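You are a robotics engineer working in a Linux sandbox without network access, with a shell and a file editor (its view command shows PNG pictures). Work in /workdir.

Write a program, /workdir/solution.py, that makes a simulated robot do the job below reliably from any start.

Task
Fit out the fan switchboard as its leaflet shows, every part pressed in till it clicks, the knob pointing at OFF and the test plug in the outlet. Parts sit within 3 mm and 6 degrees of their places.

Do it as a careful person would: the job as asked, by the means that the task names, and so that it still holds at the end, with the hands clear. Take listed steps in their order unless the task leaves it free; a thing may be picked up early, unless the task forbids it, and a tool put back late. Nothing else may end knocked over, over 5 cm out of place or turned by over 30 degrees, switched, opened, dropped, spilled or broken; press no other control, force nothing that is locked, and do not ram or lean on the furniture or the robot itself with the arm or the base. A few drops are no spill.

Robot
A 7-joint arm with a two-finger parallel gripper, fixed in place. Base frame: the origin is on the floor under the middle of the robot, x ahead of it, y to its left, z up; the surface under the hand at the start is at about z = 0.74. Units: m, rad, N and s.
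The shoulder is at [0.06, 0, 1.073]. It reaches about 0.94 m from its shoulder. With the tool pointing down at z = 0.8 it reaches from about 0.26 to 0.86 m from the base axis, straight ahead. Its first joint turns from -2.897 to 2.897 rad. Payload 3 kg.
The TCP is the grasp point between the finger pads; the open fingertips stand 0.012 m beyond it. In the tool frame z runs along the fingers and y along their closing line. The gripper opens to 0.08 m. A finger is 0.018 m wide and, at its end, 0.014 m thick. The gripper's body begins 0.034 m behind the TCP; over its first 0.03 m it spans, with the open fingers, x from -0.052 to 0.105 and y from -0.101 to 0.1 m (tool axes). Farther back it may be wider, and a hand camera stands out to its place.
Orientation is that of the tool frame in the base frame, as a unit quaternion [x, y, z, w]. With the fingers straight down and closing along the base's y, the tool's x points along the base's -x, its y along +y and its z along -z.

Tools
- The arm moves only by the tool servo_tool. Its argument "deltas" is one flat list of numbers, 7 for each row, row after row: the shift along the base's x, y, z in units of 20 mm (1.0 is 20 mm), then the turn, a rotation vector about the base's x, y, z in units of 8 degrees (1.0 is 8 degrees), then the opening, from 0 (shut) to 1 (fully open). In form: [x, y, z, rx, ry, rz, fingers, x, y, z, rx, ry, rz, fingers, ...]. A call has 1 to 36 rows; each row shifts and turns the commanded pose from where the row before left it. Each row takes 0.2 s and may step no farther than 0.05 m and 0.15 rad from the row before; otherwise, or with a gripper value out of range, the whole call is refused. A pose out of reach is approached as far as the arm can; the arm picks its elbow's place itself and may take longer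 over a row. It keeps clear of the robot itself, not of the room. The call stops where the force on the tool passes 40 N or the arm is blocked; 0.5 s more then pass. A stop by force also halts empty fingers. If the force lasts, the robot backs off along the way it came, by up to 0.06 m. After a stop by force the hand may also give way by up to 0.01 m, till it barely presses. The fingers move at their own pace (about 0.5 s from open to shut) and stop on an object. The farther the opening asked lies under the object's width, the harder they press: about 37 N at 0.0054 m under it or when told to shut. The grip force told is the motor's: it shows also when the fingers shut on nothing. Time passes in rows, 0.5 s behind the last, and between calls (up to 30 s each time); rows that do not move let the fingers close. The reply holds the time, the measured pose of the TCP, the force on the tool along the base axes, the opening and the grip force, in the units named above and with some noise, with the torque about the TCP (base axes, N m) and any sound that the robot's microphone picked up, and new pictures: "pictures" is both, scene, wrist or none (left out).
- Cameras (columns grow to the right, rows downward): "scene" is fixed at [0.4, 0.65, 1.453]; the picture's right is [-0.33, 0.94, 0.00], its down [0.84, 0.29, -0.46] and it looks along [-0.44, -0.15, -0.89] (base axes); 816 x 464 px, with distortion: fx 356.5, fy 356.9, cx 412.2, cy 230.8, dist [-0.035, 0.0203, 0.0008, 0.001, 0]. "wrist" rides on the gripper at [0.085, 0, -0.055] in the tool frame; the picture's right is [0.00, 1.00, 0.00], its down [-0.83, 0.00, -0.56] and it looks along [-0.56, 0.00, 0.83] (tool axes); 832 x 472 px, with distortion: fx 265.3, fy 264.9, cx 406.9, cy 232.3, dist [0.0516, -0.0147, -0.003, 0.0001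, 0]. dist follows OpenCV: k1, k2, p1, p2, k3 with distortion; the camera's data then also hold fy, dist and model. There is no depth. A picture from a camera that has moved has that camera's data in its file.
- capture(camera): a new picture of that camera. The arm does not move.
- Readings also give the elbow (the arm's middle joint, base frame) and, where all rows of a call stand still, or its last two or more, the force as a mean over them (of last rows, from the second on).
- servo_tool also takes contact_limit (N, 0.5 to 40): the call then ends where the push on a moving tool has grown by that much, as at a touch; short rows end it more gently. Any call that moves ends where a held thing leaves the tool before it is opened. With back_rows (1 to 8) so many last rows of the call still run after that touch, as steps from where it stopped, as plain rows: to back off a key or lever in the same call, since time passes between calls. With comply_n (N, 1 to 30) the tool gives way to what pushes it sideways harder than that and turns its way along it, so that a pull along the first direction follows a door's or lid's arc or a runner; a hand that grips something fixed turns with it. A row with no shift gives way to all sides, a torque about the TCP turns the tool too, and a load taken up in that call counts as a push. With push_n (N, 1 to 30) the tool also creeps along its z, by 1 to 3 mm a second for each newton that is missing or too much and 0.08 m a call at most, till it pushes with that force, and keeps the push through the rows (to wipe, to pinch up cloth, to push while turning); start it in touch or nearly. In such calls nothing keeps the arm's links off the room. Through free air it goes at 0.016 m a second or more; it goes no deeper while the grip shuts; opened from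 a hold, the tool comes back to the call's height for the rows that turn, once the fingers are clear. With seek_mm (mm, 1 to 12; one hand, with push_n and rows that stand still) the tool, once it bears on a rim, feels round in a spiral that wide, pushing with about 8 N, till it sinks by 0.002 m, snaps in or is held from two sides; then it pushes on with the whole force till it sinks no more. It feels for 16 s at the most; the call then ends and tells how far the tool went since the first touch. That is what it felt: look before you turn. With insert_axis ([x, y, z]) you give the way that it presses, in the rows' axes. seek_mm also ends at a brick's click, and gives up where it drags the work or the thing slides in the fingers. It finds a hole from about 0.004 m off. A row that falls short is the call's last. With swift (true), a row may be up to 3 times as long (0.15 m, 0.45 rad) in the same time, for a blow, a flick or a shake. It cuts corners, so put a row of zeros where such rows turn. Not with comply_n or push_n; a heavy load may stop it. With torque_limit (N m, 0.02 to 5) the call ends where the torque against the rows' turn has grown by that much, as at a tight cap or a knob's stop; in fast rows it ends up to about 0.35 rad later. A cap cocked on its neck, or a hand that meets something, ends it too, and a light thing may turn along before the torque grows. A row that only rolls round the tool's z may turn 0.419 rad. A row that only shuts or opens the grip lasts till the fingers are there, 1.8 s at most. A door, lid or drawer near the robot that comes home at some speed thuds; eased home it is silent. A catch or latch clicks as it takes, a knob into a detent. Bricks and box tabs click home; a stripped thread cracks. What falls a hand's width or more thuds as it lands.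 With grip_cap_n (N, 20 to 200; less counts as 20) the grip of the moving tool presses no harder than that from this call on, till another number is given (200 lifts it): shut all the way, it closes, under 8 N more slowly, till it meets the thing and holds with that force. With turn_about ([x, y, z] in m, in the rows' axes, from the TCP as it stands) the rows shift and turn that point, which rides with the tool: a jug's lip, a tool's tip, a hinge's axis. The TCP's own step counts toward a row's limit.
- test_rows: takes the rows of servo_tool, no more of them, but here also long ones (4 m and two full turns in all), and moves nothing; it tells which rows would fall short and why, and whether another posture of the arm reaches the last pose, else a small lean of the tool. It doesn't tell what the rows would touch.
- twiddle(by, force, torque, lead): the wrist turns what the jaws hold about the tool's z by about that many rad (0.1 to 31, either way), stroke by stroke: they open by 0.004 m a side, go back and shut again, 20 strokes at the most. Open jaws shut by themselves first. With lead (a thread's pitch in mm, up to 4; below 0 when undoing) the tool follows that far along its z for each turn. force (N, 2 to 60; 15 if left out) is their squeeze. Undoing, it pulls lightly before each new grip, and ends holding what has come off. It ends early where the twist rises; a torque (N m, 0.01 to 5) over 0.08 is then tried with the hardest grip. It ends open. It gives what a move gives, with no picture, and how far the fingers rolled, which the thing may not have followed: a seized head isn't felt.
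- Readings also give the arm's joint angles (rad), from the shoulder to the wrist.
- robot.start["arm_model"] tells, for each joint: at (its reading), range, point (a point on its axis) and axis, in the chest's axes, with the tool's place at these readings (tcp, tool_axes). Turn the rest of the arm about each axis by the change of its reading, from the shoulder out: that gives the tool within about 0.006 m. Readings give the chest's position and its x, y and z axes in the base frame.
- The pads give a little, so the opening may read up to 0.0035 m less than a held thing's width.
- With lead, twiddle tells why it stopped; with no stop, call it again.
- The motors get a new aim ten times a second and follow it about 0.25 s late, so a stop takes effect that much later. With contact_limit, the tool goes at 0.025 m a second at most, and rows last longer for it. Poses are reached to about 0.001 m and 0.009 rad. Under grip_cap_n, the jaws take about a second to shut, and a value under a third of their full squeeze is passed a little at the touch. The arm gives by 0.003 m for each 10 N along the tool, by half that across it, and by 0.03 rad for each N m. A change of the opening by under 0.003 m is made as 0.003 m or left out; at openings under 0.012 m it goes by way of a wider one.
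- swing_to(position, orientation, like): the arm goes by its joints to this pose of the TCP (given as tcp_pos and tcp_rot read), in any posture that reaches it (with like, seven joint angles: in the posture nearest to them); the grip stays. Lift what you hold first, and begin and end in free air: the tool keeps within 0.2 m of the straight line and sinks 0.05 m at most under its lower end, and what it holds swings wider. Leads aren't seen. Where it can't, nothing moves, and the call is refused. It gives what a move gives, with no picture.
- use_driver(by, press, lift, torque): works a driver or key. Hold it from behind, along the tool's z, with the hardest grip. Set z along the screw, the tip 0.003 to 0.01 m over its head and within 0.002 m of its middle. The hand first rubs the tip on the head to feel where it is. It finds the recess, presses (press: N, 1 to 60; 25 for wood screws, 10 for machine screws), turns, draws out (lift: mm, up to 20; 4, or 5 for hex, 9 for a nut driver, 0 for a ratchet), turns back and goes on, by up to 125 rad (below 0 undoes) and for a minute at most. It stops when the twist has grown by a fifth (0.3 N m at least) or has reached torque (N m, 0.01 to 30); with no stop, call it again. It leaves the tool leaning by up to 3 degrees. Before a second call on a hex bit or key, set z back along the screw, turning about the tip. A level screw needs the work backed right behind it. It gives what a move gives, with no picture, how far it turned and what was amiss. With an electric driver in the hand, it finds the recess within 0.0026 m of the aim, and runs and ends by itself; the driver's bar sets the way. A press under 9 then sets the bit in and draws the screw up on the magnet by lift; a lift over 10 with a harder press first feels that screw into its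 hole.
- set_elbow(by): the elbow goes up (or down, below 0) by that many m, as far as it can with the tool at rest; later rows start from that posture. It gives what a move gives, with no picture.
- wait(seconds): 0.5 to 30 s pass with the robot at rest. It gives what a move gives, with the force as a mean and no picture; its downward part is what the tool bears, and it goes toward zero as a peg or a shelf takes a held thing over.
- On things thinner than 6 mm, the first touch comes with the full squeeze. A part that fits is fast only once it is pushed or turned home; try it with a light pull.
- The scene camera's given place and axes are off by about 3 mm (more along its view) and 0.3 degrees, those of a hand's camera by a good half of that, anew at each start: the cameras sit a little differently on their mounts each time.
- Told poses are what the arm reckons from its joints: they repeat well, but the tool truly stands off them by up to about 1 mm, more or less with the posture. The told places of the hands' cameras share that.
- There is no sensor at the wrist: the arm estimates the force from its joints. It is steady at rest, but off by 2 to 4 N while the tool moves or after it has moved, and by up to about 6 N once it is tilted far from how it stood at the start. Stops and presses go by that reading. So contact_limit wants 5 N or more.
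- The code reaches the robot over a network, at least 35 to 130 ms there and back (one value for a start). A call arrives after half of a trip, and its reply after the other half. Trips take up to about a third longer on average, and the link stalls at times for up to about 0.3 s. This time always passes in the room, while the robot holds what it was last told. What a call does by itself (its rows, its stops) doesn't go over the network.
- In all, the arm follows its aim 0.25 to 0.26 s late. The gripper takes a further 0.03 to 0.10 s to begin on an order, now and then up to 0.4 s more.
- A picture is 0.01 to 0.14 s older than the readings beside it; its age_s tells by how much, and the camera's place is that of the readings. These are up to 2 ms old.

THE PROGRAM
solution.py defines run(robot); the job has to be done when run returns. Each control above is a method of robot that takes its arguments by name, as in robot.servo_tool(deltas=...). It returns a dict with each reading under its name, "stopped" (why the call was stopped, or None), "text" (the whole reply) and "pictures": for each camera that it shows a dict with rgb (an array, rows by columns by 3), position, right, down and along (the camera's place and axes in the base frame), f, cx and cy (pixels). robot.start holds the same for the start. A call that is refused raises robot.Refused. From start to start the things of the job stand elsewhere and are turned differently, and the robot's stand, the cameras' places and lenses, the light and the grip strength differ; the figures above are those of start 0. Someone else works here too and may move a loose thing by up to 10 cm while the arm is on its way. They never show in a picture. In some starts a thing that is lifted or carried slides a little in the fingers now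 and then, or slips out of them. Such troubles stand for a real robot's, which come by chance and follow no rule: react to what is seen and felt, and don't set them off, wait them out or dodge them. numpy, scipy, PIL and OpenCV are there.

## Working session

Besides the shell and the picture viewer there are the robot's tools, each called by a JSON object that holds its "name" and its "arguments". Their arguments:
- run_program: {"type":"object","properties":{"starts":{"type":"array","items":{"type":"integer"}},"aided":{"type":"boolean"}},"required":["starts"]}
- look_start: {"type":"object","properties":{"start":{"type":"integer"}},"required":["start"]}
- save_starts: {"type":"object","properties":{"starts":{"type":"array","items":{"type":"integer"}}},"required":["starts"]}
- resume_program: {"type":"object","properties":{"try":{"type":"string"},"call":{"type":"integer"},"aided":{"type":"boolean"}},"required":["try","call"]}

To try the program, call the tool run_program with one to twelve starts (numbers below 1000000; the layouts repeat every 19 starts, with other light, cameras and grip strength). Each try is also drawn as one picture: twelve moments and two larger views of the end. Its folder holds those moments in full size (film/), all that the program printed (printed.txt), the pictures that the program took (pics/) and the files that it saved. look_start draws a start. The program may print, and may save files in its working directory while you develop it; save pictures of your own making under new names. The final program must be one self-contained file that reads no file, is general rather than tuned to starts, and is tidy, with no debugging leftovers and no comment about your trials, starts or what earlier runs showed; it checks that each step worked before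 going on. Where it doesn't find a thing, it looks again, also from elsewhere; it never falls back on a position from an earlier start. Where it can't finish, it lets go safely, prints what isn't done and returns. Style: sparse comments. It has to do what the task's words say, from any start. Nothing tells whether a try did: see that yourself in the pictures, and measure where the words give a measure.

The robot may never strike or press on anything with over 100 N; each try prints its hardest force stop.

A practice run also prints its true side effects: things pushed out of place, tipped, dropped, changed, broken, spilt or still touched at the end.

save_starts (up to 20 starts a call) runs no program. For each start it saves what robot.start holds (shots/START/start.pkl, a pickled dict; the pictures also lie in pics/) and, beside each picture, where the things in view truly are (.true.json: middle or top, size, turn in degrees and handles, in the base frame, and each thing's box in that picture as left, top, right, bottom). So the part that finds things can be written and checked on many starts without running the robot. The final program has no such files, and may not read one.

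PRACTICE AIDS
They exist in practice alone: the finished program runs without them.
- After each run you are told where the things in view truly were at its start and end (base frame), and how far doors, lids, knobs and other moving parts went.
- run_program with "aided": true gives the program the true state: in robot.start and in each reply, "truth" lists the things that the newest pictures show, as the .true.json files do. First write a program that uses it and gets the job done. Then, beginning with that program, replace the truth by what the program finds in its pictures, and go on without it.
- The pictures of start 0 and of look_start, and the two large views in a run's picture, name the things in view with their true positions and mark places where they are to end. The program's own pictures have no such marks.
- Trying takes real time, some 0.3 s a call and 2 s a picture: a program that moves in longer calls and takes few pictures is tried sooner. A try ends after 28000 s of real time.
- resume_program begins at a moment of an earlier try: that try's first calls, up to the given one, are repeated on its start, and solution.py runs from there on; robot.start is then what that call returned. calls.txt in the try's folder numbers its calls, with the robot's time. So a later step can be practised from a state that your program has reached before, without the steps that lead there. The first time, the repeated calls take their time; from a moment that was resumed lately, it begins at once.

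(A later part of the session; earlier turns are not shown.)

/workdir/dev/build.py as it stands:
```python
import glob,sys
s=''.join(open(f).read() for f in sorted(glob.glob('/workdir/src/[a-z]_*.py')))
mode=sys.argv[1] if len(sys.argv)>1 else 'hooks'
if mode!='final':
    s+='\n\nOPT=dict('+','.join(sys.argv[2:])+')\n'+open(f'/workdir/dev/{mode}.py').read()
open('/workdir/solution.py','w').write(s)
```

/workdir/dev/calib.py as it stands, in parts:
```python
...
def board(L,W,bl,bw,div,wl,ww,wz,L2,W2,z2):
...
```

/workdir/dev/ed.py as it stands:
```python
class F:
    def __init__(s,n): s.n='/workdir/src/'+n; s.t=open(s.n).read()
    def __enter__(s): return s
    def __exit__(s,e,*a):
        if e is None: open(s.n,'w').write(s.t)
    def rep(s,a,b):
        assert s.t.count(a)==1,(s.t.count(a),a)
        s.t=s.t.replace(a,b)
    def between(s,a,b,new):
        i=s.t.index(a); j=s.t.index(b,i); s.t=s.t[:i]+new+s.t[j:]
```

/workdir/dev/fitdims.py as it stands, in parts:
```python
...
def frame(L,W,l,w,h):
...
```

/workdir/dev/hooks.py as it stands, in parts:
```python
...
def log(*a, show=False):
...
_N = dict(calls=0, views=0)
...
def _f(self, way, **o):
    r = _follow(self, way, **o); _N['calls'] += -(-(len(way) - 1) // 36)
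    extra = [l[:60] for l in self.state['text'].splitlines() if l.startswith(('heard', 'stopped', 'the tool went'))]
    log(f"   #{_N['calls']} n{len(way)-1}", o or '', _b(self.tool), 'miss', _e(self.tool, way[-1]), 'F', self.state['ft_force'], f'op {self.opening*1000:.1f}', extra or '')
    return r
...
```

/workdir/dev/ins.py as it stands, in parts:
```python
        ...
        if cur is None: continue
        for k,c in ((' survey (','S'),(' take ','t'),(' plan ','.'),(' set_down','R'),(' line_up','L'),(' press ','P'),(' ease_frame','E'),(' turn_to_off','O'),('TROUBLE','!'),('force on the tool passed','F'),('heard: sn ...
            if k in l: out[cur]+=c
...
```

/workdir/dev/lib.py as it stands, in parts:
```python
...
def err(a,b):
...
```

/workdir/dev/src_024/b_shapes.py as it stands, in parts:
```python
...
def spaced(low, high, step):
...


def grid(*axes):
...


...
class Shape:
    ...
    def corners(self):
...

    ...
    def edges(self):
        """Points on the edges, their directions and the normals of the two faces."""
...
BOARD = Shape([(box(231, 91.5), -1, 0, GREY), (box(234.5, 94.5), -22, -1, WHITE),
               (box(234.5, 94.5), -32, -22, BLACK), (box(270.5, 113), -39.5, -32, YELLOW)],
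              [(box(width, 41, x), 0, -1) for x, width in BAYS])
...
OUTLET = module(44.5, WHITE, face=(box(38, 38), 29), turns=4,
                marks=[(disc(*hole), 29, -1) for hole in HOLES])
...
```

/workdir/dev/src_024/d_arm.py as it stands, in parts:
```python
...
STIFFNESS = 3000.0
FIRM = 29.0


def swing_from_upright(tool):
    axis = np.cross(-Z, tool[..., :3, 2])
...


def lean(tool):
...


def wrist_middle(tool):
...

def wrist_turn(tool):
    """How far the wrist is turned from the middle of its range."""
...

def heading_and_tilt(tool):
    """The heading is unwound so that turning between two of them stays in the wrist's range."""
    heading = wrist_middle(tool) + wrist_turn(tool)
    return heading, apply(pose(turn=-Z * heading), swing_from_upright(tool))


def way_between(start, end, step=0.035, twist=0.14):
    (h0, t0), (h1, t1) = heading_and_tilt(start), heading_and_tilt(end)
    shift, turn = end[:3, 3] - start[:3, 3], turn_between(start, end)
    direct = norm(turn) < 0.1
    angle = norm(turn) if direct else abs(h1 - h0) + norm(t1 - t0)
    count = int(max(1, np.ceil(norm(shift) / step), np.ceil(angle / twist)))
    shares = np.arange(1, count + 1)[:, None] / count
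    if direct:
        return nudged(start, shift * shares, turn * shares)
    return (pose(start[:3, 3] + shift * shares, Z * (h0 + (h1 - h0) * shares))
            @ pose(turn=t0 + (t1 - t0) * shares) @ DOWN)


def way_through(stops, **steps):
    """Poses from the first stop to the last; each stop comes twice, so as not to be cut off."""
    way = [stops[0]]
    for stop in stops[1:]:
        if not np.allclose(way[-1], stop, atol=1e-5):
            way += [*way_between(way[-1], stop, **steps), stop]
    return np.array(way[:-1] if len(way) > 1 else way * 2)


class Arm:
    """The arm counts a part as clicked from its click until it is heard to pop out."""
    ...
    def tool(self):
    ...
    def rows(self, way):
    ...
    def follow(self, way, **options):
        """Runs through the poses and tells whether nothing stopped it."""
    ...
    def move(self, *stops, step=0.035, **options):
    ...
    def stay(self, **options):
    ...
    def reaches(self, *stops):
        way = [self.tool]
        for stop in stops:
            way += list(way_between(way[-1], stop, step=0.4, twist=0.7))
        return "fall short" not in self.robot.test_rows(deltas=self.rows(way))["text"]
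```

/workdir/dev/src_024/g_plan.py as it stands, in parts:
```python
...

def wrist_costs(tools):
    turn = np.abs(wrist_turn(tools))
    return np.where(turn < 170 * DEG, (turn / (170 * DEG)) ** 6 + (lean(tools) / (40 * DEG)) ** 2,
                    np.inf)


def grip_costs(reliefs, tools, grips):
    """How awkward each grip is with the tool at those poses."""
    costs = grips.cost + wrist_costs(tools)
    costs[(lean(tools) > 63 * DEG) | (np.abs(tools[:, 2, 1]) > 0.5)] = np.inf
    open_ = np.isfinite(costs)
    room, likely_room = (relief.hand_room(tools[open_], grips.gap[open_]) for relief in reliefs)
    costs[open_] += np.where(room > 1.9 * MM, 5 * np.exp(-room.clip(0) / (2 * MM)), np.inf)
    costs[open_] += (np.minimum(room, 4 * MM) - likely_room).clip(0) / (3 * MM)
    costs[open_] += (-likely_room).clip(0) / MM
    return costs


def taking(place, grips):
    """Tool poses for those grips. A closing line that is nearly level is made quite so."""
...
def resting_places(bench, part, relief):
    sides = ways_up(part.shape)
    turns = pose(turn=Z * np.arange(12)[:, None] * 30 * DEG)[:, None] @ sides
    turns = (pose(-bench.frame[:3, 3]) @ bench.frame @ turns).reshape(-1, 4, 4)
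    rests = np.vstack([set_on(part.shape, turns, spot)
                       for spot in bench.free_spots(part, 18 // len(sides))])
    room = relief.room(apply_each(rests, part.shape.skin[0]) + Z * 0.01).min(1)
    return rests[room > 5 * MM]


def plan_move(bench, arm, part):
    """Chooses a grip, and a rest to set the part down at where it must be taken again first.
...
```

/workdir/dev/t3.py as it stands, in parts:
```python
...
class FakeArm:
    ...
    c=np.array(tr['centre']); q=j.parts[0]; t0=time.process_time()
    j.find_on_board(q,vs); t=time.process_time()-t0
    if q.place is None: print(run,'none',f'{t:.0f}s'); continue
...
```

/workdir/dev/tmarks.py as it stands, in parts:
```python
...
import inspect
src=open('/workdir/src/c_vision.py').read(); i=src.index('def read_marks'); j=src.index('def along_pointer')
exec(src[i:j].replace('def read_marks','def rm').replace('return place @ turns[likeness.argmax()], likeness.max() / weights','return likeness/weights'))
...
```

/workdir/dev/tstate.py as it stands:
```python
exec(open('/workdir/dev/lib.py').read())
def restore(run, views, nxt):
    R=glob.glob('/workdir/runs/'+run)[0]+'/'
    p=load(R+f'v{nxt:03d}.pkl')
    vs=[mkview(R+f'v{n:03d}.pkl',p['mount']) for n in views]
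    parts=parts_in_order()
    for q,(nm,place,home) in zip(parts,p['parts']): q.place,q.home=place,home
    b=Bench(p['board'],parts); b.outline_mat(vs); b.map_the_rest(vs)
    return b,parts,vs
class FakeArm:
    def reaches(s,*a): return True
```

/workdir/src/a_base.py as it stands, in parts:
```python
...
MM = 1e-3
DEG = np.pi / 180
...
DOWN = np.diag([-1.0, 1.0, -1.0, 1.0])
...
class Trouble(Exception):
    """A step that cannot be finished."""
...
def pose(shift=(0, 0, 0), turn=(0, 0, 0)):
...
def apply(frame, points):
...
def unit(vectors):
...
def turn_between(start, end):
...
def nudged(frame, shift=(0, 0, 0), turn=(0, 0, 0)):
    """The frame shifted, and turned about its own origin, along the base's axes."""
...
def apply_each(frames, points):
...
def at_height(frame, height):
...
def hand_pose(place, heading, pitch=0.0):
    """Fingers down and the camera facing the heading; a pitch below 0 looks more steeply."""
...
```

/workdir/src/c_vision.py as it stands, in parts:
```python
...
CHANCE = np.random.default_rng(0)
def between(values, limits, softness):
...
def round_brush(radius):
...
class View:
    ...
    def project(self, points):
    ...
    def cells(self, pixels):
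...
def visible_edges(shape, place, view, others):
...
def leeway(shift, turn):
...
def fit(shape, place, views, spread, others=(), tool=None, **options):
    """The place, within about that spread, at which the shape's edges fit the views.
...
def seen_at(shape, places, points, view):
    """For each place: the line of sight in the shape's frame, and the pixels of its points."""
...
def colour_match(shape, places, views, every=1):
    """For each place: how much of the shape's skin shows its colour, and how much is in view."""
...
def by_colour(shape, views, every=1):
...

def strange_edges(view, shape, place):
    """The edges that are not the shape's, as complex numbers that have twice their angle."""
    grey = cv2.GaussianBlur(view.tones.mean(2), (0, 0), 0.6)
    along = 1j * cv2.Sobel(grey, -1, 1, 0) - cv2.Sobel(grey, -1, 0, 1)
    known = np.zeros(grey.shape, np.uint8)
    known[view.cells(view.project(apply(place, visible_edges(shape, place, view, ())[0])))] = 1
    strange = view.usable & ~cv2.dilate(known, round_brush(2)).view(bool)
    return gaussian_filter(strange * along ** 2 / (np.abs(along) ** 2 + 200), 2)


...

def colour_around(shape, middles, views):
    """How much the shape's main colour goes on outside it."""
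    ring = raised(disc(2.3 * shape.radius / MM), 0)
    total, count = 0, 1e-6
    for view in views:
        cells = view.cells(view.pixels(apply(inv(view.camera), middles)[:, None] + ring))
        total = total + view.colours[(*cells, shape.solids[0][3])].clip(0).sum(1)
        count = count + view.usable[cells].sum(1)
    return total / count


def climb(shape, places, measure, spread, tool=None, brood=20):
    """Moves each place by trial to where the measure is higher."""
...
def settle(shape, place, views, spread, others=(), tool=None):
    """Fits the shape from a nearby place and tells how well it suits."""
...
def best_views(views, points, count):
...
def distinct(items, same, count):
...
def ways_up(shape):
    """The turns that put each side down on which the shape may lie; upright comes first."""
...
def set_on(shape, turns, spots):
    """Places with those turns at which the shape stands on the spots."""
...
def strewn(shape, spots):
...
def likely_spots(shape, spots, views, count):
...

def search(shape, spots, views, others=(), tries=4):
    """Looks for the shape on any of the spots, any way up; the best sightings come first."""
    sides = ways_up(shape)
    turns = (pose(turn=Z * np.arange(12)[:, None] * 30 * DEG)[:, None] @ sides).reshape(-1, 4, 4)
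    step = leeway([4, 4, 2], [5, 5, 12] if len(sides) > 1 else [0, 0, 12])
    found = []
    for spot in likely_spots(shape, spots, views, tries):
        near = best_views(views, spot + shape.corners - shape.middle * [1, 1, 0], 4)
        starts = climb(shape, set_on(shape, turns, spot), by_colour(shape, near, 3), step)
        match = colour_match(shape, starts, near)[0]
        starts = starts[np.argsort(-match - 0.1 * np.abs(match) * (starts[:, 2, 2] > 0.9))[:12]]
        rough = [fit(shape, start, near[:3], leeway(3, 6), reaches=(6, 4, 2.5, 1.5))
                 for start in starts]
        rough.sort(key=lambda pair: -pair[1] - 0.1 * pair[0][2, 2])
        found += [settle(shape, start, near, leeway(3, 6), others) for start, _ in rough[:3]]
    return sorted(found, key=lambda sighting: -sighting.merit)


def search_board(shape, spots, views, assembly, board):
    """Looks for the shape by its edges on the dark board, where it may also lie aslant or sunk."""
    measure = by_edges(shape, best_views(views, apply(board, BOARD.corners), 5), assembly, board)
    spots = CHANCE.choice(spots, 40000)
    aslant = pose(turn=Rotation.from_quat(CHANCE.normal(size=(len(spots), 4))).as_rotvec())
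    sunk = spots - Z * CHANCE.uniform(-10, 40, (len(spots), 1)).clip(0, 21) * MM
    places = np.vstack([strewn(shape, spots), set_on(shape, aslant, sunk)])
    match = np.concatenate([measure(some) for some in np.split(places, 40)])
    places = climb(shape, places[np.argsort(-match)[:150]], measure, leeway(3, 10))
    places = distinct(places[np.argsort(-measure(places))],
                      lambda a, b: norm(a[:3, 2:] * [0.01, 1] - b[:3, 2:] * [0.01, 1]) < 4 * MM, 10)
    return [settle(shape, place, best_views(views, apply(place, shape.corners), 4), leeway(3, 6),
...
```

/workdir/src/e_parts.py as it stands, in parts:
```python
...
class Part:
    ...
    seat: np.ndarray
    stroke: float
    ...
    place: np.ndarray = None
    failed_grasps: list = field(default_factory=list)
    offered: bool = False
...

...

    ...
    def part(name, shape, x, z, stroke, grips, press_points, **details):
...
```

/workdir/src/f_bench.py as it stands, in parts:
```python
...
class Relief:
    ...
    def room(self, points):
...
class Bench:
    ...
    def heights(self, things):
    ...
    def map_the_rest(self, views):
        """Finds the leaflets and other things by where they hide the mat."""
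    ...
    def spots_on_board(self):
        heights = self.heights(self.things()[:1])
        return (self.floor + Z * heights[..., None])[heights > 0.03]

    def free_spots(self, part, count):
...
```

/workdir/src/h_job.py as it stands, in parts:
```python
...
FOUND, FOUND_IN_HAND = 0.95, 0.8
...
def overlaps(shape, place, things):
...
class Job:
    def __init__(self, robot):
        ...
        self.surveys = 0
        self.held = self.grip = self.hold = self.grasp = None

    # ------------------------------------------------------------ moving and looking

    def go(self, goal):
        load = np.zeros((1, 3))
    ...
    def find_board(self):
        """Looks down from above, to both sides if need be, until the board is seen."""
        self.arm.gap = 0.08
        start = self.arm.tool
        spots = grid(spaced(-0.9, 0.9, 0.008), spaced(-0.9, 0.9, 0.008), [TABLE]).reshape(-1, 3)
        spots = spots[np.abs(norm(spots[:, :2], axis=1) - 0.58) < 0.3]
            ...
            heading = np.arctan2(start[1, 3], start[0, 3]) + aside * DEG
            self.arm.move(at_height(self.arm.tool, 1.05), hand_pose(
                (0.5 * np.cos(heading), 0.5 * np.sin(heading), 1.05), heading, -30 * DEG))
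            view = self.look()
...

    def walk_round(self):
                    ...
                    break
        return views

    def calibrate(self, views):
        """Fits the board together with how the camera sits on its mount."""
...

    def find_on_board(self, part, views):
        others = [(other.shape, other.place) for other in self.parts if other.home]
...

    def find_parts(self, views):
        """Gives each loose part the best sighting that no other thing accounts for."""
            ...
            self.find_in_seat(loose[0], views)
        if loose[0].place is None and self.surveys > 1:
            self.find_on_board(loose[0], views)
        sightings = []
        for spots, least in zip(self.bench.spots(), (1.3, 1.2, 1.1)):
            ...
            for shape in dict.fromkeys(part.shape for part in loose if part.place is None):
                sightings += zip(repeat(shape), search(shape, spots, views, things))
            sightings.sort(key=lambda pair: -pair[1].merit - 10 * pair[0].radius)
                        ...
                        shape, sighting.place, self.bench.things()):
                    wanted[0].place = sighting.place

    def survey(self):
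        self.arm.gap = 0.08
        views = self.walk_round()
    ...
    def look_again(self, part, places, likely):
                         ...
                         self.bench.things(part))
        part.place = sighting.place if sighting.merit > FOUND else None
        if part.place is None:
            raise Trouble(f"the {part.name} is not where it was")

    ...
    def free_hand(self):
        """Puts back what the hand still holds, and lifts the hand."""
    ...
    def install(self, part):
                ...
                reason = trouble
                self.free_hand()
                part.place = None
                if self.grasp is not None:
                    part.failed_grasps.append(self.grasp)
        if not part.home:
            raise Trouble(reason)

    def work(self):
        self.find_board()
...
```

View /workdir/v/a.png

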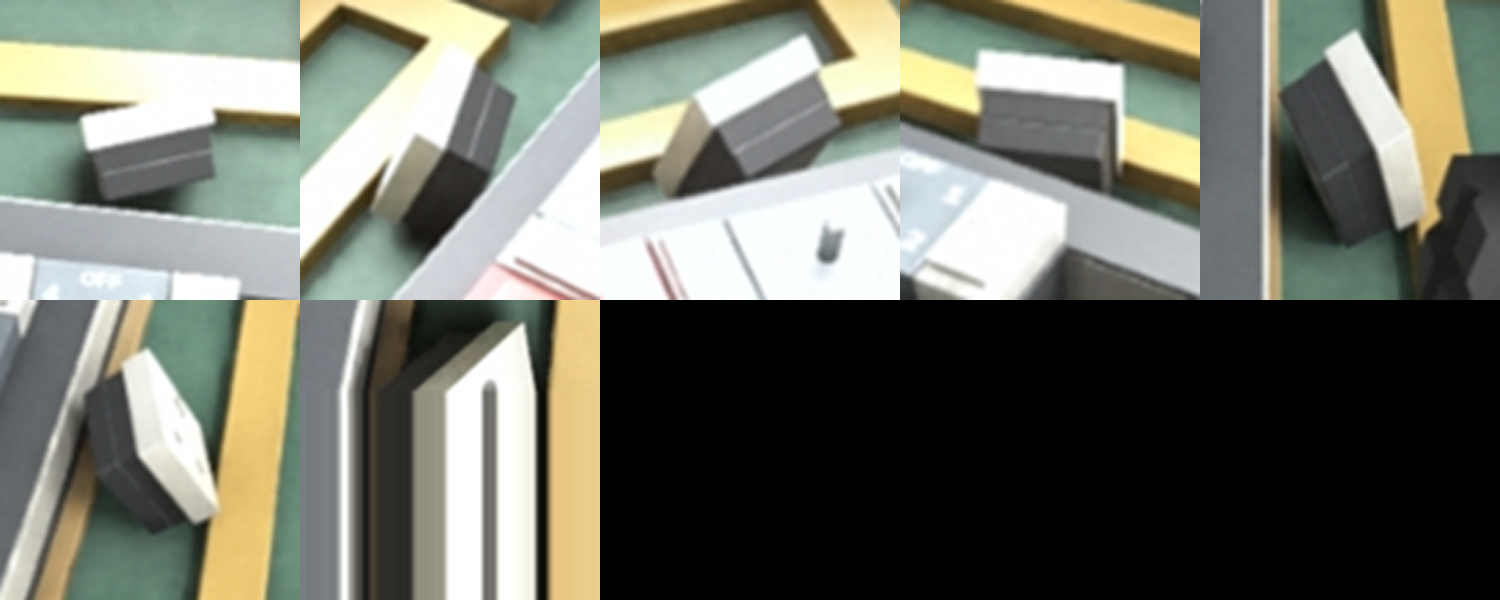

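```bash
cd /workdir && cat > /tmp/e.py <<'EOF'
exec(open('/workdir/dev/ed.py').read())
with F('c_vision.py') as f:
    f.between('def search(shape','def search_board(','''def any_turns(count):
    return pose(turn=Rotation.from_quat(CHANCE.normal(size=(count, 4))).as_rotvec())


def flat_turns(shape):
    turns = pose(turn=Z * np.arange(12)[:, None] * 30 * DEG)
    return (turns[:, None] @ ways_up(shape)).reshape(-1, 4, 4)


def search(shape, spots, views, others=(), tries=4, aslant=False):
    """Looks for the shape on any of the spots, any way up; the best sightings come first."""
    step = leeway([4, 4, 2], [5, 5, 12] if len(ways_up(shape)) > 1 else [0, 0, 12])
    found = []
    for spot, turns in product(likely_spots(shape, spots, views, tries),
                               [flat_turns(shape)] + [any_turns(200)] * aslant):
        near = best_views(views, spot + shape.corners - shape.middle * [1, 1, 0], 4)
        starts = climb(shape, set_on(shape, turns, spot), by_colour(shape, near, 3), step)
        match = colour_match(shape, starts, near)[0]
        starts = starts[np.argsort(-match - 0.1 * np.abs(match) * (starts[:, 2, 2] > 0.9))[:12]]
        rough = [fit(shape, start, near[:3], leeway(3, 6), reaches=(6, 4, 2.5, 1.5))
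                 for start in starts]
        rough.sort(key=lambda pair: -pair[1] - 0.1 * pair[0][2, 2])
        found += [settle(shape, start, near, leeway(3, 6), others) for start, _ in rough[:3]]
    return sorted(found, key=lambda sighting: -sighting.merit)


''')
    f.between("    aslant = pose(turn=Rotation","    match = np.concatenate","    places = np.vstack([strewn(shape, spots), set_on(shape, any_turns(len(spots)), spots)])\n")
with F('g_plan.py') as f:
    f.between("    sides = ways_up(part.shape)\n    turns = pose","    room = relief.room(apply_each(rests",'''    turns = pose(-bench.frame[:3, 3]) @ bench.frame @ flat_turns(part.shape)
    rests = np.vstack([set_on(part.shape, turns, spot)
                       for spot in bench.free_spots(part, 216 // len(turns))])
''')
    f.between("def wrist_costs","def grip_costs",'''def wrist_costs(tools):
    """Fingers that point far outward would make the wrist turn over."""
    turn = np.abs(wrist_turn(tools))
    outward = np.arcsin((tools[:, :2, 2] * unit(tools[:, :2, 3])).sum(1).clip(-1, 1))
    costs = ((turn / (170 * DEG)) ** 6 + (lean(tools) / (40 * DEG)) ** 2
             + (outward / (10 * DEG) - 1.2).clip(0) ** 2)
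    return np.where(turn < 170 * DEG, costs, np.inf)


''')
with F('f_bench.py') as f:
    f.rep('''        return (self.floor + Z * heights[..., None])[heights > 0.03]
''','''        bays = grid(spaced(-80, 80, 2), spaced(-12, 12, 2), [-22, -20, -14, -7]).reshape(-1, 3)
        return np.vstack([(self.floor + Z * heights[..., None])[heights > 0.03],
                          apply(self.board, bays * MM)])
''')
with F('d_arm.py') as f:
    f.between("def heading_and_tilt","def way_through",'''def way_between(start, end, step=0.035, twist=0.14):
    """The heading turns the way that the wrist's range allows, while the lean changes directly."""
    first, last = (wrist_middle(tool) + wrist_turn(tool) for tool in (start, end))
    tilt, last_tilt = swing_from_upright(start), swing_from_upright(end)
    shift, turn = end[:3, 3] - start[:3, 3], turn_between(start, end)
    direct = norm(turn) < 0.1
    angle = norm(turn) if direct else abs(last - first) + norm(last_tilt - tilt)
    count = int(max(1, np.ceil(norm(shift) / step), np.ceil(angle / twist)))
    shares = np.arange(1, count + 1)[:, None] / count
    if direct:
        return nudged(start, shift * shares, turn * shares)
    return (pose(start[:3, 3] + shift * shares, tilt + (last_tilt - tilt) * shares)
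            @ pose(turn=Z * (first + (last - first) * shares)) @ DOWN)


''')
    f.rep('''        return "fall short" not in self.robot.test_rows(deltas=self.rows(way))["text"]
''','''        return "fall short" not in self.robot.test_rows(deltas=self.rows(way))["text"]

    def is_twisted(self):
        joints = self.state["joint angles"]
        return abs(joints[2]) > 1.5 or abs(joints[4]) > 1.7

    def untwist(self):
        """Rises high over the bench and takes a plain posture there."""
        bearing = np.arctan2(self.tool[1, 3], self.tool[0, 3])
        outward = np.array([np.cos(bearing), np.sin(bearing), 0])
        high = hand_pose(0.45 * outward + Z * HIGH, bearing)
        if self.reaches(at_height(self.tool, HIGH - 0.1), high):
            self.move(at_height(self.tool, HIGH - 0.1), high)
        else:
            shoulder = np.add(self.state["chest position"], SHOULDER)
            raising = pose(shoulder, np.cross(outward, Z) * np.arange(0, 0.31, 0.05)[:, None])
            self.follow(raising @ pose(-shoulder) @ self.tool)
        self.state = self.robot.swing_to(
            position=high[:3, 3].tolist(), orientation=Rotation.from_matrix(high[:3, :3]).as_quat().tolist(),
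            like=[bearing, -0.4, 0, 2.4, 0, 1.1, 0])
''')
    f.rep("FIRM = 29.0\n","FIRM = 29.0\nSHOULDER = 0.06 * X\nHIGH = 1.05\n")
with F('h_job.py') as f:
    f.rep('''at_height(self.arm.tool, 1.05), hand_pose(
                (0.5 * np.cos(heading), 0.5 * np.sin(heading), 1.05)''','''at_height(self.arm.tool, HIGH), hand_pose(
                (0.5 * np.cos(heading), 0.5 * np.sin(heading), HIGH)''')
    f.rep("search(shape, spots, views, things))","search(\n                    shape, spots, views, things, aslant=least < 1.3 and self.surveys > 1))")
    f.rep('''        part.place = sighting.place if sighting.merit > FOUND else None
''','''        part.place = sighting.place if sighting.merit > FOUND or sighting.edges > 0.75 else None
''')
    f.rep('''        self.arm.gap = 0.08
        views = self.walk_round()
''','''        if self.arm.is_twisted():
            self.arm.untwist()
        self.arm.gap = 0.08
        views = self.walk_round()
''')
    f.rep('''                    break
        return views
''','''                    break
        if len(views) < 3:
            self.arm.untwist()
            raise Trouble("the arm cannot get round the bench")
        return views
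''')
EOF
python3 /tmp/e.py; cat > dev/t6.py <<'EOF'
exec(open('/workdir/dev/tstate.py').read())
class Rb: start=dict(opening=.08)
for n in (68,75,82,89):
    b,parts,vs=restore('026_start119',range(n,n+7),n+6)
    j=Job(Rb); j.parts=parts; j.bench=b; j.surveys=3; t0=time.process_time(); j.find_parts(vs)
    q=parts[5]; print(q.place is not None and (apply(inv(b.board)@q.place,OUTLET.middle)*1000,np.arccos(q.place[2,2])/DEG,err(q.place,b.board)[3:]),f'{time.process_time()-t0:.0f}s',flush=True)
    if q.place is not None:
        b.map_the_rest(vs)
        try: pl,g,rest=plan_move(b,FakeArm(),q); print(f"  grip {g.point*1000} w{g.width*1000:.0f} cost{g.cost:.1f} lean {lean(taking(pl,g))/DEG:.0f} rest {rest is not None}")
        except Trouble as e: print(e)
EOF
export OMP_NUM_THREADS=1; python3 dev/t6.py & (python3 dev/t3.py 0;python3 dev/t3.py 1) | cut -c1-60 ; wait
```

```text
False 44s
False 50s
(array([-401.71,  241.79,  -13.94]), np.float64(97.59006970381805), array([  32.84, -102.13,  -70.53])) 40s
the hand finds no way to take the outlet
False 37s
024_start100 off 2 tilt 0/0 9s grip [ 0.  0. 25.] w45 cost0.
024_start102 off 2 tilt 88/89 9s grip [  3.2  -14.5   15.25]
025_start104 off 2 tilt 0/0 9s grip [ 0.  0. 25.] w45 cost0.
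025_start106 off 1 tilt 41/40 8s grip [ 0.  0. 25.] w21 cost
025_start108 off 1 tilt 1/0 10s grip [ 0.  0. 25.] w45 cost0
025_start110 off 1 tilt 0/0 10s grip [ 0.  0. 25.] w45 cost0
025_start112 off 1 tilt 0/0 10s grip [ 0.  0. 25.] w45 cost0
025_start114 off 2 tilt 86/87 9s grip [ 0.  0. 25.] w45 cost
024_start100 off 3 tilt 0/0 9s grip [ 0.  0. 25.] w45 cost0.
024_start102 off 2 tilt 89/89 7s grip [  3.2  -14.5   15.25]
025_start105 off 1 tilt 2/0 8s grip [ 0.  0. 25.] w45 cost0.
025_start107 off 1 tilt 86/87 8s grip [ 0.  0. 25.] w45 cost
025_start109 off 3 tilt 119/120 7s grip [ 0.  14.5  7. ] w20
025_start111 off 2 tilt 87/87 8s grip [ 0.  0. 25.] w45 cost
025_start113 none 6s
025_start115 off 1 tilt 1/0 6s grip [ 0.  0. 25.] w45 cost0.
```

```bash
cd /workdir && cat > dev/t7.py <<'EOF'
exec(open('/workdir/dev/tstate.py').read())
for n in (68,75):
    b,parts,vs=restore('026_start119',range(n,n+7),n+6)
    c=np.array([t for v in vs for t in v.truth if 'outlet' in t['name']][0]['centre'])
    things=b.things(parts[5])
    for spots in b.spots():
        for shape, place in things[1:]: spots = spots[norm(spots - apply(place, shape.middle), axis=1) > 0.025]
        ls=likely_spots(OUTLET,spots,vs,8)
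        print(len(spots),'nearest',(norm((spots-c)[:,:2],axis=1).min()*1000).round(),'likely',(norm((ls-c)[:,:2],axis=1)*1000).round(),[apply(inv(b.board),l)[:2].round(2).tolist() for l in ls[:4]])
    r=search(OUTLET,np.array([[*c[:2],b.frame[2,3]]]),vs,things,tries=1,aslant=True)
    print([f'{s.merit:.2f} e{s.edges:.2f} c{s.colour:.2f} m{s.marks:.2f} @{norm(apply(s.place,OUTLET.middle)-c)*1000:.0f} t{np.arccos(s.place[2,2])/DEG:.0f} {overlaps(OUTLET,s.place,things)}' for s in r[:4]])
EOF
OMP_NUM_THREADS=1 python3 dev/t7.py
```

```text
4460 nearest 1.0 likely [264. 429.  28. 311. 172. 241. 180. 207.] [[0.21, 0.25], [-0.39, 0.22], [0.0, 0.1], [0.09, -0.22]]
8657 nearest 4.0 likely [265. 431. 141. 194. 257. 410. 169. 208.] [[0.21, 0.25], [-0.39, 0.23], [0.11, -0.02], [0.12, 0.24]]
14246 nearest 4.0 likely [360. 323. 354. 327. 389. 333. 376.] [[0.33, 0.24], [0.28, 0.25], [0.18, -0.23], [-0.09, -0.24]]
['1.40 e0.68 c0.72 m0.00 @1 t62 False', '1.38 e0.65 c0.73 m0.00 @1 t62 False', '1.34 e0.62 c0.72 m0.00 @1 t62 False', '0.62 e0.22 c0.49 m0.08 @15 t12 False']
4386 nearest 1.0 likely [173. 384. 210. 166. 262.  26. 364. 198.] [[0.06, 0.24], [-0.35, 0.22], [0.12, 0.25], [0.02, 0.24]]
8611 nearest 4.0 likely [342. 286. 316. 210. 172. 408. 168.  26.] [[0.15, -0.23], [0.25, 0.23], [0.07, -0.23], [0.12, 0.25]]
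14163 nearest 4.0 likely [344. 350. 388. 318. 336. 301. 337. 323.] [[0.3, 0.25], [0.16, -0.24], [0.16, -0.28], [0.07, -0.24]]
['1.49 e0.66 c0.83 m0.00 @2 t62 False', '1.49 e0.65 c0.83 m0.00 @2 t62 False', '1.48 e0.64 c0.84 m0.00 @2 t62 False', '0.75 e0.26 c0.53 m0.19 @10 t20 False']
```

```bash
cd /workdir && cat > /tmp/e.py <<'EOF'
exec(open('/workdir/dev/ed.py').read())
with F('c_vision.py') as f:
    f.between("def strange_edges(","def colour_around(",'''def strange_edges(view, things):
    """The edges that those things don't account for, as complex numbers of twice their angle."""
    grey = cv2.GaussianBlur(view.tones.mean(2), (0, 0), 0.6)
    along = 1j * cv2.Sobel(grey, -1, 1, 0) - cv2.Sobel(grey, -1, 0, 1)
    known = np.zeros(grey.shape, np.uint8)
    for shape, place in things:
        known[view.cells(view.project(apply(place, visible_edges(shape, place, view, ())[0])))] = 1
    strange = view.usable & (cv2.dilate(known, round_brush(2)) == 0)
    return gaussian_filter(strange * along ** 2 / (np.abs(along) ** 2 + 200), 2)


def by_edges(shape, views, things):
    """A measure of how well the shape suits the strange edges. The first thing is the board."""
    points, along, first, second = shape.edges[:, ::3]
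    sharp = (first * second).sum(1) < 0.8
    pictures = [strange_edges(view, things) for view in views]

    def measure(places):
        match = 0.2 * by_colour(shape, views, 3)(places)
        on_board = apply_each(inv(things[0][1]) @ places, points)
        outside = (on_board[..., 2] > 0) | (np.abs(on_board[..., :2]) > BOARD.corners[0, :2]).any(2)
        for view, picture in zip(views, pictures):
            sight, pixels = seen_at(shape, places, points, view)
            one, other = sight @ first.T < 0, sight @ second.T < 0
            way = (seen_at(shape, places, points + along * MM, view)[1] - pixels) @ [1, 1j]
            suits = (picture[view.cells(pixels)] * way.conj() / (way + 1e-9)).real
            match += (suits * (outside & np.where(sharp, one | other, one ^ other))).sum(1)
        return match
    return measure


''')
    i=f.t.index("def search_board(")
    f.t=f.t[:i]+'''def search_by_edges(shape, spots, views, things):
    """Looks for a shape that has fallen on those spots: it may lie aslant, or dark on dark."""
    spots = CHANCE.choice(spots, 30000)
    measure = by_edges(shape, best_views(views, spots[:200], 5), things)
    turns = pose(turn=Rotation.from_quat(CHANCE.normal(size=(len(spots), 4))).as_rotvec())
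    places = np.vstack([strewn(shape, spots), set_on(shape, turns, spots)])
    match = np.concatenate([measure(some) for some in np.split(places, 40)])
    places = climb(shape, places[np.argsort(-match)[:200]], measure, leeway(3, 10))
    places = distinct(places[np.argsort(-measure(places))],
                      lambda a, b: norm((a - b)[:, 2:] * [0.01, 1]) < 4 * MM, 12)
    return [settle(shape, place, best_views(views, apply(place, shape.corners), 4), leeway(3, 6),
                   things) for place in places]
'''
    f.rep('''def any_turns(count):
    return pose(turn=Rotation.from_quat(CHANCE.normal(size=(count, 4))).as_rotvec())


''','')
    f.rep("tries=4, aslant=False):","tries=4):")
    f.rep('''    for spot, turns in product(likely_spots(shape, spots, views, tries),
                               [flat_turns(shape)] + [any_turns(200)] * aslant):
''','''    for spot in likely_spots(shape, spots, views, tries):
''')
    f.rep("set_on(shape, turns, spot), by_colour(shape, near, 3), step)","set_on(shape, flat_turns(shape), spot), by_colour(shape, near, 3), step)")
with F('h_job.py') as f:
    f.rep("search(\n                    shape, spots, views, things, aslant=least < 1.3 and self.surveys > 1))","search(shape, spots, views, things))")
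EOF
python3 /tmp/e.py; cat > dev/t7.py <<'EOF'
exec(open('/workdir/dev/tstate.py').read())
for n in (68,75,82,89)[int(sys.argv[1])::2]:
    b,parts,vs=restore('026_start119',range(n,n+7),n+6)
    c=np.array([t for v in vs for t in v.truth if 'outlet' in t['name']][0]['centre'])
    things=b.things(parts[5]); lost=apply(b.board,np.array([-0.014,0.019,0]))
    spots=b.spots()[0]
    for shape, place in things[1:]: spots = spots[norm(spots - apply(place, shape.middle), axis=1) > 0.025]
    spots=spots[norm((spots-lost)[:,:2],axis=1)<0.15]
    for rep in range(2):
        t0=time.process_time()
        r=sorted(search_by_edges(OUTLET,spots,vs,things),key=lambda s:-s.merit)
        print(len(spots),[f'{s.merit:.2f} e{s.edges:.2f} @{norm(apply(s.place,OUTLET.middle)-c)*1000:.0f} t{np.arccos(s.place[2,2])/DEG:.0f}' for s in r[:4]],f'{time.process_time()-t0:.0f}s')
EOF
export OMP_NUM_THREADS=1; python3 dev/t7.py 0 & python3 dev/t7.py 1; wait
```

```text
961 ['1.57 e0.71 @2 t62', '1.56 e0.70 @2 t62', '1.15 e0.45 @4 t74', '1.05 e0.38 @6 t74'] 7s
961 ['1.59 e0.73 @2 t62', '1.54 e0.68 @1 t62', '1.51 e0.66 @1 t62', '1.44 e0.59 @1 t64'] 7s
939 ['1.62 e0.74 @2 t62', '1.56 e0.69 @2 t62', '1.56 e0.72 @2 t62', '1.55 e0.68 @2 t62'] 7s
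939 ['1.67 e0.80 @2 t62', '1.56 e0.69 @2 t62', '1.51 e0.68 @2 t62', '1.36 e0.52 @2 t62'] 7s
937 ['1.49 e0.66 @2 t62', '1.49 e0.66 @2 t62', '1.47 e0.63 @2 t62', '1.43 e0.60 @1 t62'] 9s
937 ['1.53 e0.66 @2 t62', '1.48 e0.64 @2 t62', '1.47 e0.64 @2 t62', '1.43 e0.60 @1 t62'] 7s
944 ['1.63 e0.68 @2 t62', '1.58 e0.65 @2 t62', '1.56 e0.65 @2 t62', '1.53 e0.62 @2 t62'] 7s
944 ['1.56 e0.65 @2 t62', '1.52 e0.65 @2 t62', '1.27 e0.43 @4 t66', '1.13 e0.41 @4 t69'] 8s
```

```bash
cd /workdir && cat > /tmp/e.py <<'EOF'
exec(open('/workdir/dev/ed.py').read())
with F('h_job.py') as f:
    f.between("    def find_on_board(","    def find_parts(",'''    def find_fallen(self, part, spots, views):
        """Looks for the part on the board, and on those spots that are near the mishap."""
        others = [(other.shape, other.place) for other in self.parts if other.place is not None]
        near = spots[norm((spots - part.mishap)[:, :2], axis=1) < 0.15]
        sightings = [sighting for area in (self.bench.spots_on_board(), near) if len(area)
                     for sighting in search_by_edges(part.shape, area, views, self.bench.things())
                     if sighting.merit > FOUND and sighting.edges > 0.5
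                     and not overlaps(part.shape, sighting.place, others)]
        if sightings:
            part.place = max(sightings, key=lambda sighting: sighting.merit).place

''')
    f.rep('''        if loose[0].place is None and self.surveys > 1:
            self.find_on_board(loose[0], views)
''','')
    f.rep('''                    wanted[0].place = sighting.place
''','''                    wanted[0].place = sighting.place
            if loose[0].place is None and loose[0].mishap is not None:
                self.find_fallen(loose[0], spots, views)
''')
    f.rep('''                self.free_hand()
                part.place = None
                if self.grasp is not None:
                    part.failed_grasps.append(self.grasp)
''','''                if self.grasp is not None:
                    part.failed_grasps.append(self.grasp)
                    part.mishap = self.arm.tool[:3, 3]
                self.free_hand()
                part.place = None
''')
with F('e_parts.py') as f:
    f.rep("    failed_grasps: list","    mishap: np.ndarray = None\n    failed_grasps: list")
EOF
python3 /tmp/e.py
sed -i 's/j.find_on_board(q,vs)/q.mishap=c*0+9; j.find_fallen(q,j.bench.spots()[0],vs)/' dev/t3.py
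sed -i "s/f'op {self.opening\*1000:.1f}', extra/f'op {self.opening*1000:.1f}', 'q', np.array(self.state['joint angles'])[[2,4,5,6]], extra/" dev/hooks.py
cat >> dev/hooks.py <<'EOF'
_unt = Arm.untwist
def _u(self):
    log('UNTWIST', self.state['joint angles'], show=True); _unt(self); _N['calls'] += 1; log('  now', self.state['joint angles'], self.state['stopped'])
Arm.untwist = _u
EOF
sed -i "s/('DROPPED','D')/('DROPPED','D'),('UNTWIST','U')/" dev/ins.py
cat > dev/probe.py <<'EOF'
def run(robot):
    arm = Arm(robot); arm.stay(); print(arm.state['joint angles'], arm.is_twisted(), arm.tool[:3, 3])
    s = robot.swing_to
    def sw(**k):
        print('before swing', arm.state['joint angles'], arm.tool[:3, 3]); return s(**k)
    class Rb:
        def __getattr__(self, n): return sw if n == 'swing_to' else getattr(robot, n)
    arm.robot = Rb()
    arm.untwist(); print(arm.state['joint angles'], arm.tool[:3, 3], arm.state['stopped'], arm.state['t'], arm.opening)
EOF
python3 dev/build.py probe; export OMP_NUM_THREADS=1; (python3 dev/t3.py 0 & python3 dev/t3.py 1; wait) | cut -c1-44 | paste - - 
```

```text
024_start100 off 2 tilt 0/0 8s grip [ 0.  0.	024_start100 off 3 tilt 0/0 8s grip [ 0.  0.
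024_start102 off 2 tilt 89/89 6s grip [  3.2	024_start102 off 1 tilt 87/89 8s grip [  3.2
025_start105 off 1 tilt 2/0 7s grip [ 0.  0.	025_start104 off 2 tilt 0/0 8s grip [ 0.  0.
025_start106 off 1 tilt 41/40 8s grip [ 0.  	025_start107 off 1 tilt 86/87 9s grip [ 0.  
025_start108 off 2 tilt 0/0 8s grip [ 0.  0.	025_start109 off 3 tilt 119/120 7s grip [ 0.
025_start110 off 1 tilt 0/0 7s grip [ 0.  0.	025_start112 off 1 tilt 0/0 7s grip [ 0.  0.
025_start111 off 2 tilt 87/87 6s grip [ 0.  	025_start114 off 2 tilt 87/87 6s grip [ 0.  
025_start113 none 6s	025_start115 off 1 tilt 1/0 8s grip [ 0.  0.
```

{"name": "resume_program", "arguments": {"try": "026_start117", "call": 174, "aided": true}}

```text
start 117: the program ran to its end; ended at 384 s after 4 calls; force stops 0; side effects: none; picture: runs/029_start117/film.png
truly, at the start (base frame, m): black fuse module middle [0.373, -0.394, 0.758], turned 2.0 degrees; red lamp module middle [0.264, -0.278, 0.755], turned -60.0 degrees; white switch module middle [0.347, -0.298, 0.756], turned -146.0 degrees; grey regulator module middle [0.432, -0.448, 0.759], turned 6.0 degrees; white switch module middle [0.44, -0.162, 0.756], turned -140.0 degrees; white outlet module middle [0.548, -0.109, 0.754], turned -18.0 degrees; cover frame middle [0.641, -0.334, 0.745], turned -133.0 degrees; speed knob middle [0.732, -0.369, 0.749], turned -47.0 degrees; orange test plug middle [0.548, -0.485, 0.763], turned -4.0 degrees; red t-shirt middle [0.25, -0.545, 0.757], its own corners (two of the hem, then the upper outer ends) [[0.277, -0.654, 0.757], [0.338, -0.51, 0.753], [0.164, -0.383, 0.761], [0.13, -0.479, 0.784]], the middle of its top edge [0.189, -0.54, 0.741], 36% lying open
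truly, at the end (base frame, m): black fuse module middle [0.572, -0.227, 0.78], turned 45.0 degrees; red lamp module middle [0.556, -0.243, 0.778], turned 45.0 degrees; white switch module middle [0.434, -0.204, 0.751], turned 76.0 degrees; grey regulator module middle [0.432, -0.448, 0.759], turned 6.0 degrees; white switch module middle [0.54, -0.259, 0.778], turned -135.0 degrees; white outlet module middle [0.548, -0.109, 0.754], turned -18.0 degrees; cover frame middle [0.64, -0.335, 0.745], turned -133.0 degrees; speed knob middle [0.732, -0.369, 0.749], turned -47.0 degrees; orange test plug middle [0.548, -0.485, 0.763], turned -4.0 degrees; yellow scrap tray middle [0.693, -0.007, 0.752], turned -135.0 degrees
[0.391, 0.677, -0.602, 2.075, 2.859, -0.567, -1.185] True [ 0.4378 -0.1867  0.8295]
before swing [0.761, 0.503, -1.04, 2.075, 2.845, -0.571, -1.171] [ 0.4869 -0.2073  0.9653]
[-0.454, -0.443, -0.01, 2.581, -0.002, 1.0, -0.061] [ 0.414  -0.1769  1.0502] None 383.5 0.0581
```

{"name": "resume_program", "arguments": {"try": "026_start116", "call": 376, "aided": true}}

```text
start 116: the program ran to its end; ended at 833 s after 4 calls; force stops 0; side effects: none; picture: runs/030_start116/film.png
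truly, at the start (base frame, m): black fuse module middle [0.134, 0.399, 0.758], turned 179.0 degrees; red lamp module middle [0.232, 0.351, 0.755], turned -108.0 degrees; white switch module middle [0.085, 0.508, 0.756], turned -138.0 degrees; grey regulator module middle [0.299, 0.292, 0.759], turned -104.0 degrees; white switch module middle [0.373, 0.356, 0.756], turned -4.0 degrees; white outlet module middle [0.002, 0.535, 0.754], turned -139.0 degrees; cover frame middle [0.292, 0.614, 0.745], turned -43.0 degrees; speed knob middle [0.123, 0.652, 0.749], turned -43.0 degrees; orange test plug middle [0.447, 0.532, 0.761], turned -43.0 degrees; red t-shirt middle [0.509, 0.215, 0.757], its own corners (two of the hem, then the upper outer ends) [[0.619, 0.241, 0.757], [0.474, 0.302, 0.753], [0.348, 0.128, 0.761], [0.444, 0.095, 0.784]], the middle of its top edge [0.504, 0.154, 0.741], 36% lying open
truly, at the end (base frame, m): black fuse module middle [0.192, 0.537, 0.78], turned 135.0 degrees; red lamp module middle [0.208, 0.521, 0.778], turned -45.0 degrees; white switch module middle [0.271, 0.457, 0.778], turned -45.0 degrees; grey regulator module middle [0.299, 0.292, 0.759], turned -104.0 degrees; white switch module middle [0.224, 0.505, 0.778], turned 135.0 degrees; white outlet module middle [0.002, 0.535, 0.754], turned -139.0 degrees; cover frame middle [0.292, 0.614, 0.745], turned -43.0 degrees; speed knob middle [0.123, 0.652, 0.749], turned -43.0 degrees; orange test plug middle [0.447, 0.532, 0.761], turned -43.0 degrees; red t-shirt middle [0.509, 0.215, 0.757], its own corners (two of the hem, then the upper outer ends) [[0.619, 0.241, 0.757], [0.474, 0.302, 0.753], [0.348, 0.128, 0.761], [0.444, 0.095, 0.784]], the middle of its top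 edge [0.504, 0.154, 0.741], 36% lying open
[2.857, -1.592, -1.634, 2.262, -1.616, 1.524, -0.38] True [0.2718 0.4572 0.8367]
before swing [2.597, -1.168, -1.15, 2.409, -0.995, 1.529, 0.906] [0.2304 0.3872 1.05  ]
[1.058, -0.353, 0.094, 2.503, 0.042, 0.993, 0.087] [0.2299 0.387  1.0495] None 832.6 0.049
```

```bash
cd /workdir && cat > /tmp/e.py <<'EOF'
exec(open('/workdir/dev/ed.py').read())
with F('h_job.py') as f:
    f.rep('''        if self.arm.is_twisted():
            self.arm.untwist()
        self.arm.gap = 0.08
''','''        self.arm.gap = 0.08
''')
    f.rep('''        self.grasp = None
        if part.place is None:
''','''        self.grasp = None
        if self.arm.is_twisted():
            self.arm.untwist()
        if part.place is None:
''')
EOF
python3 /tmp/e.py
python3 dev/build.py hooks ONBOARD=9 STEPS=24
```

```text
(no output)
```

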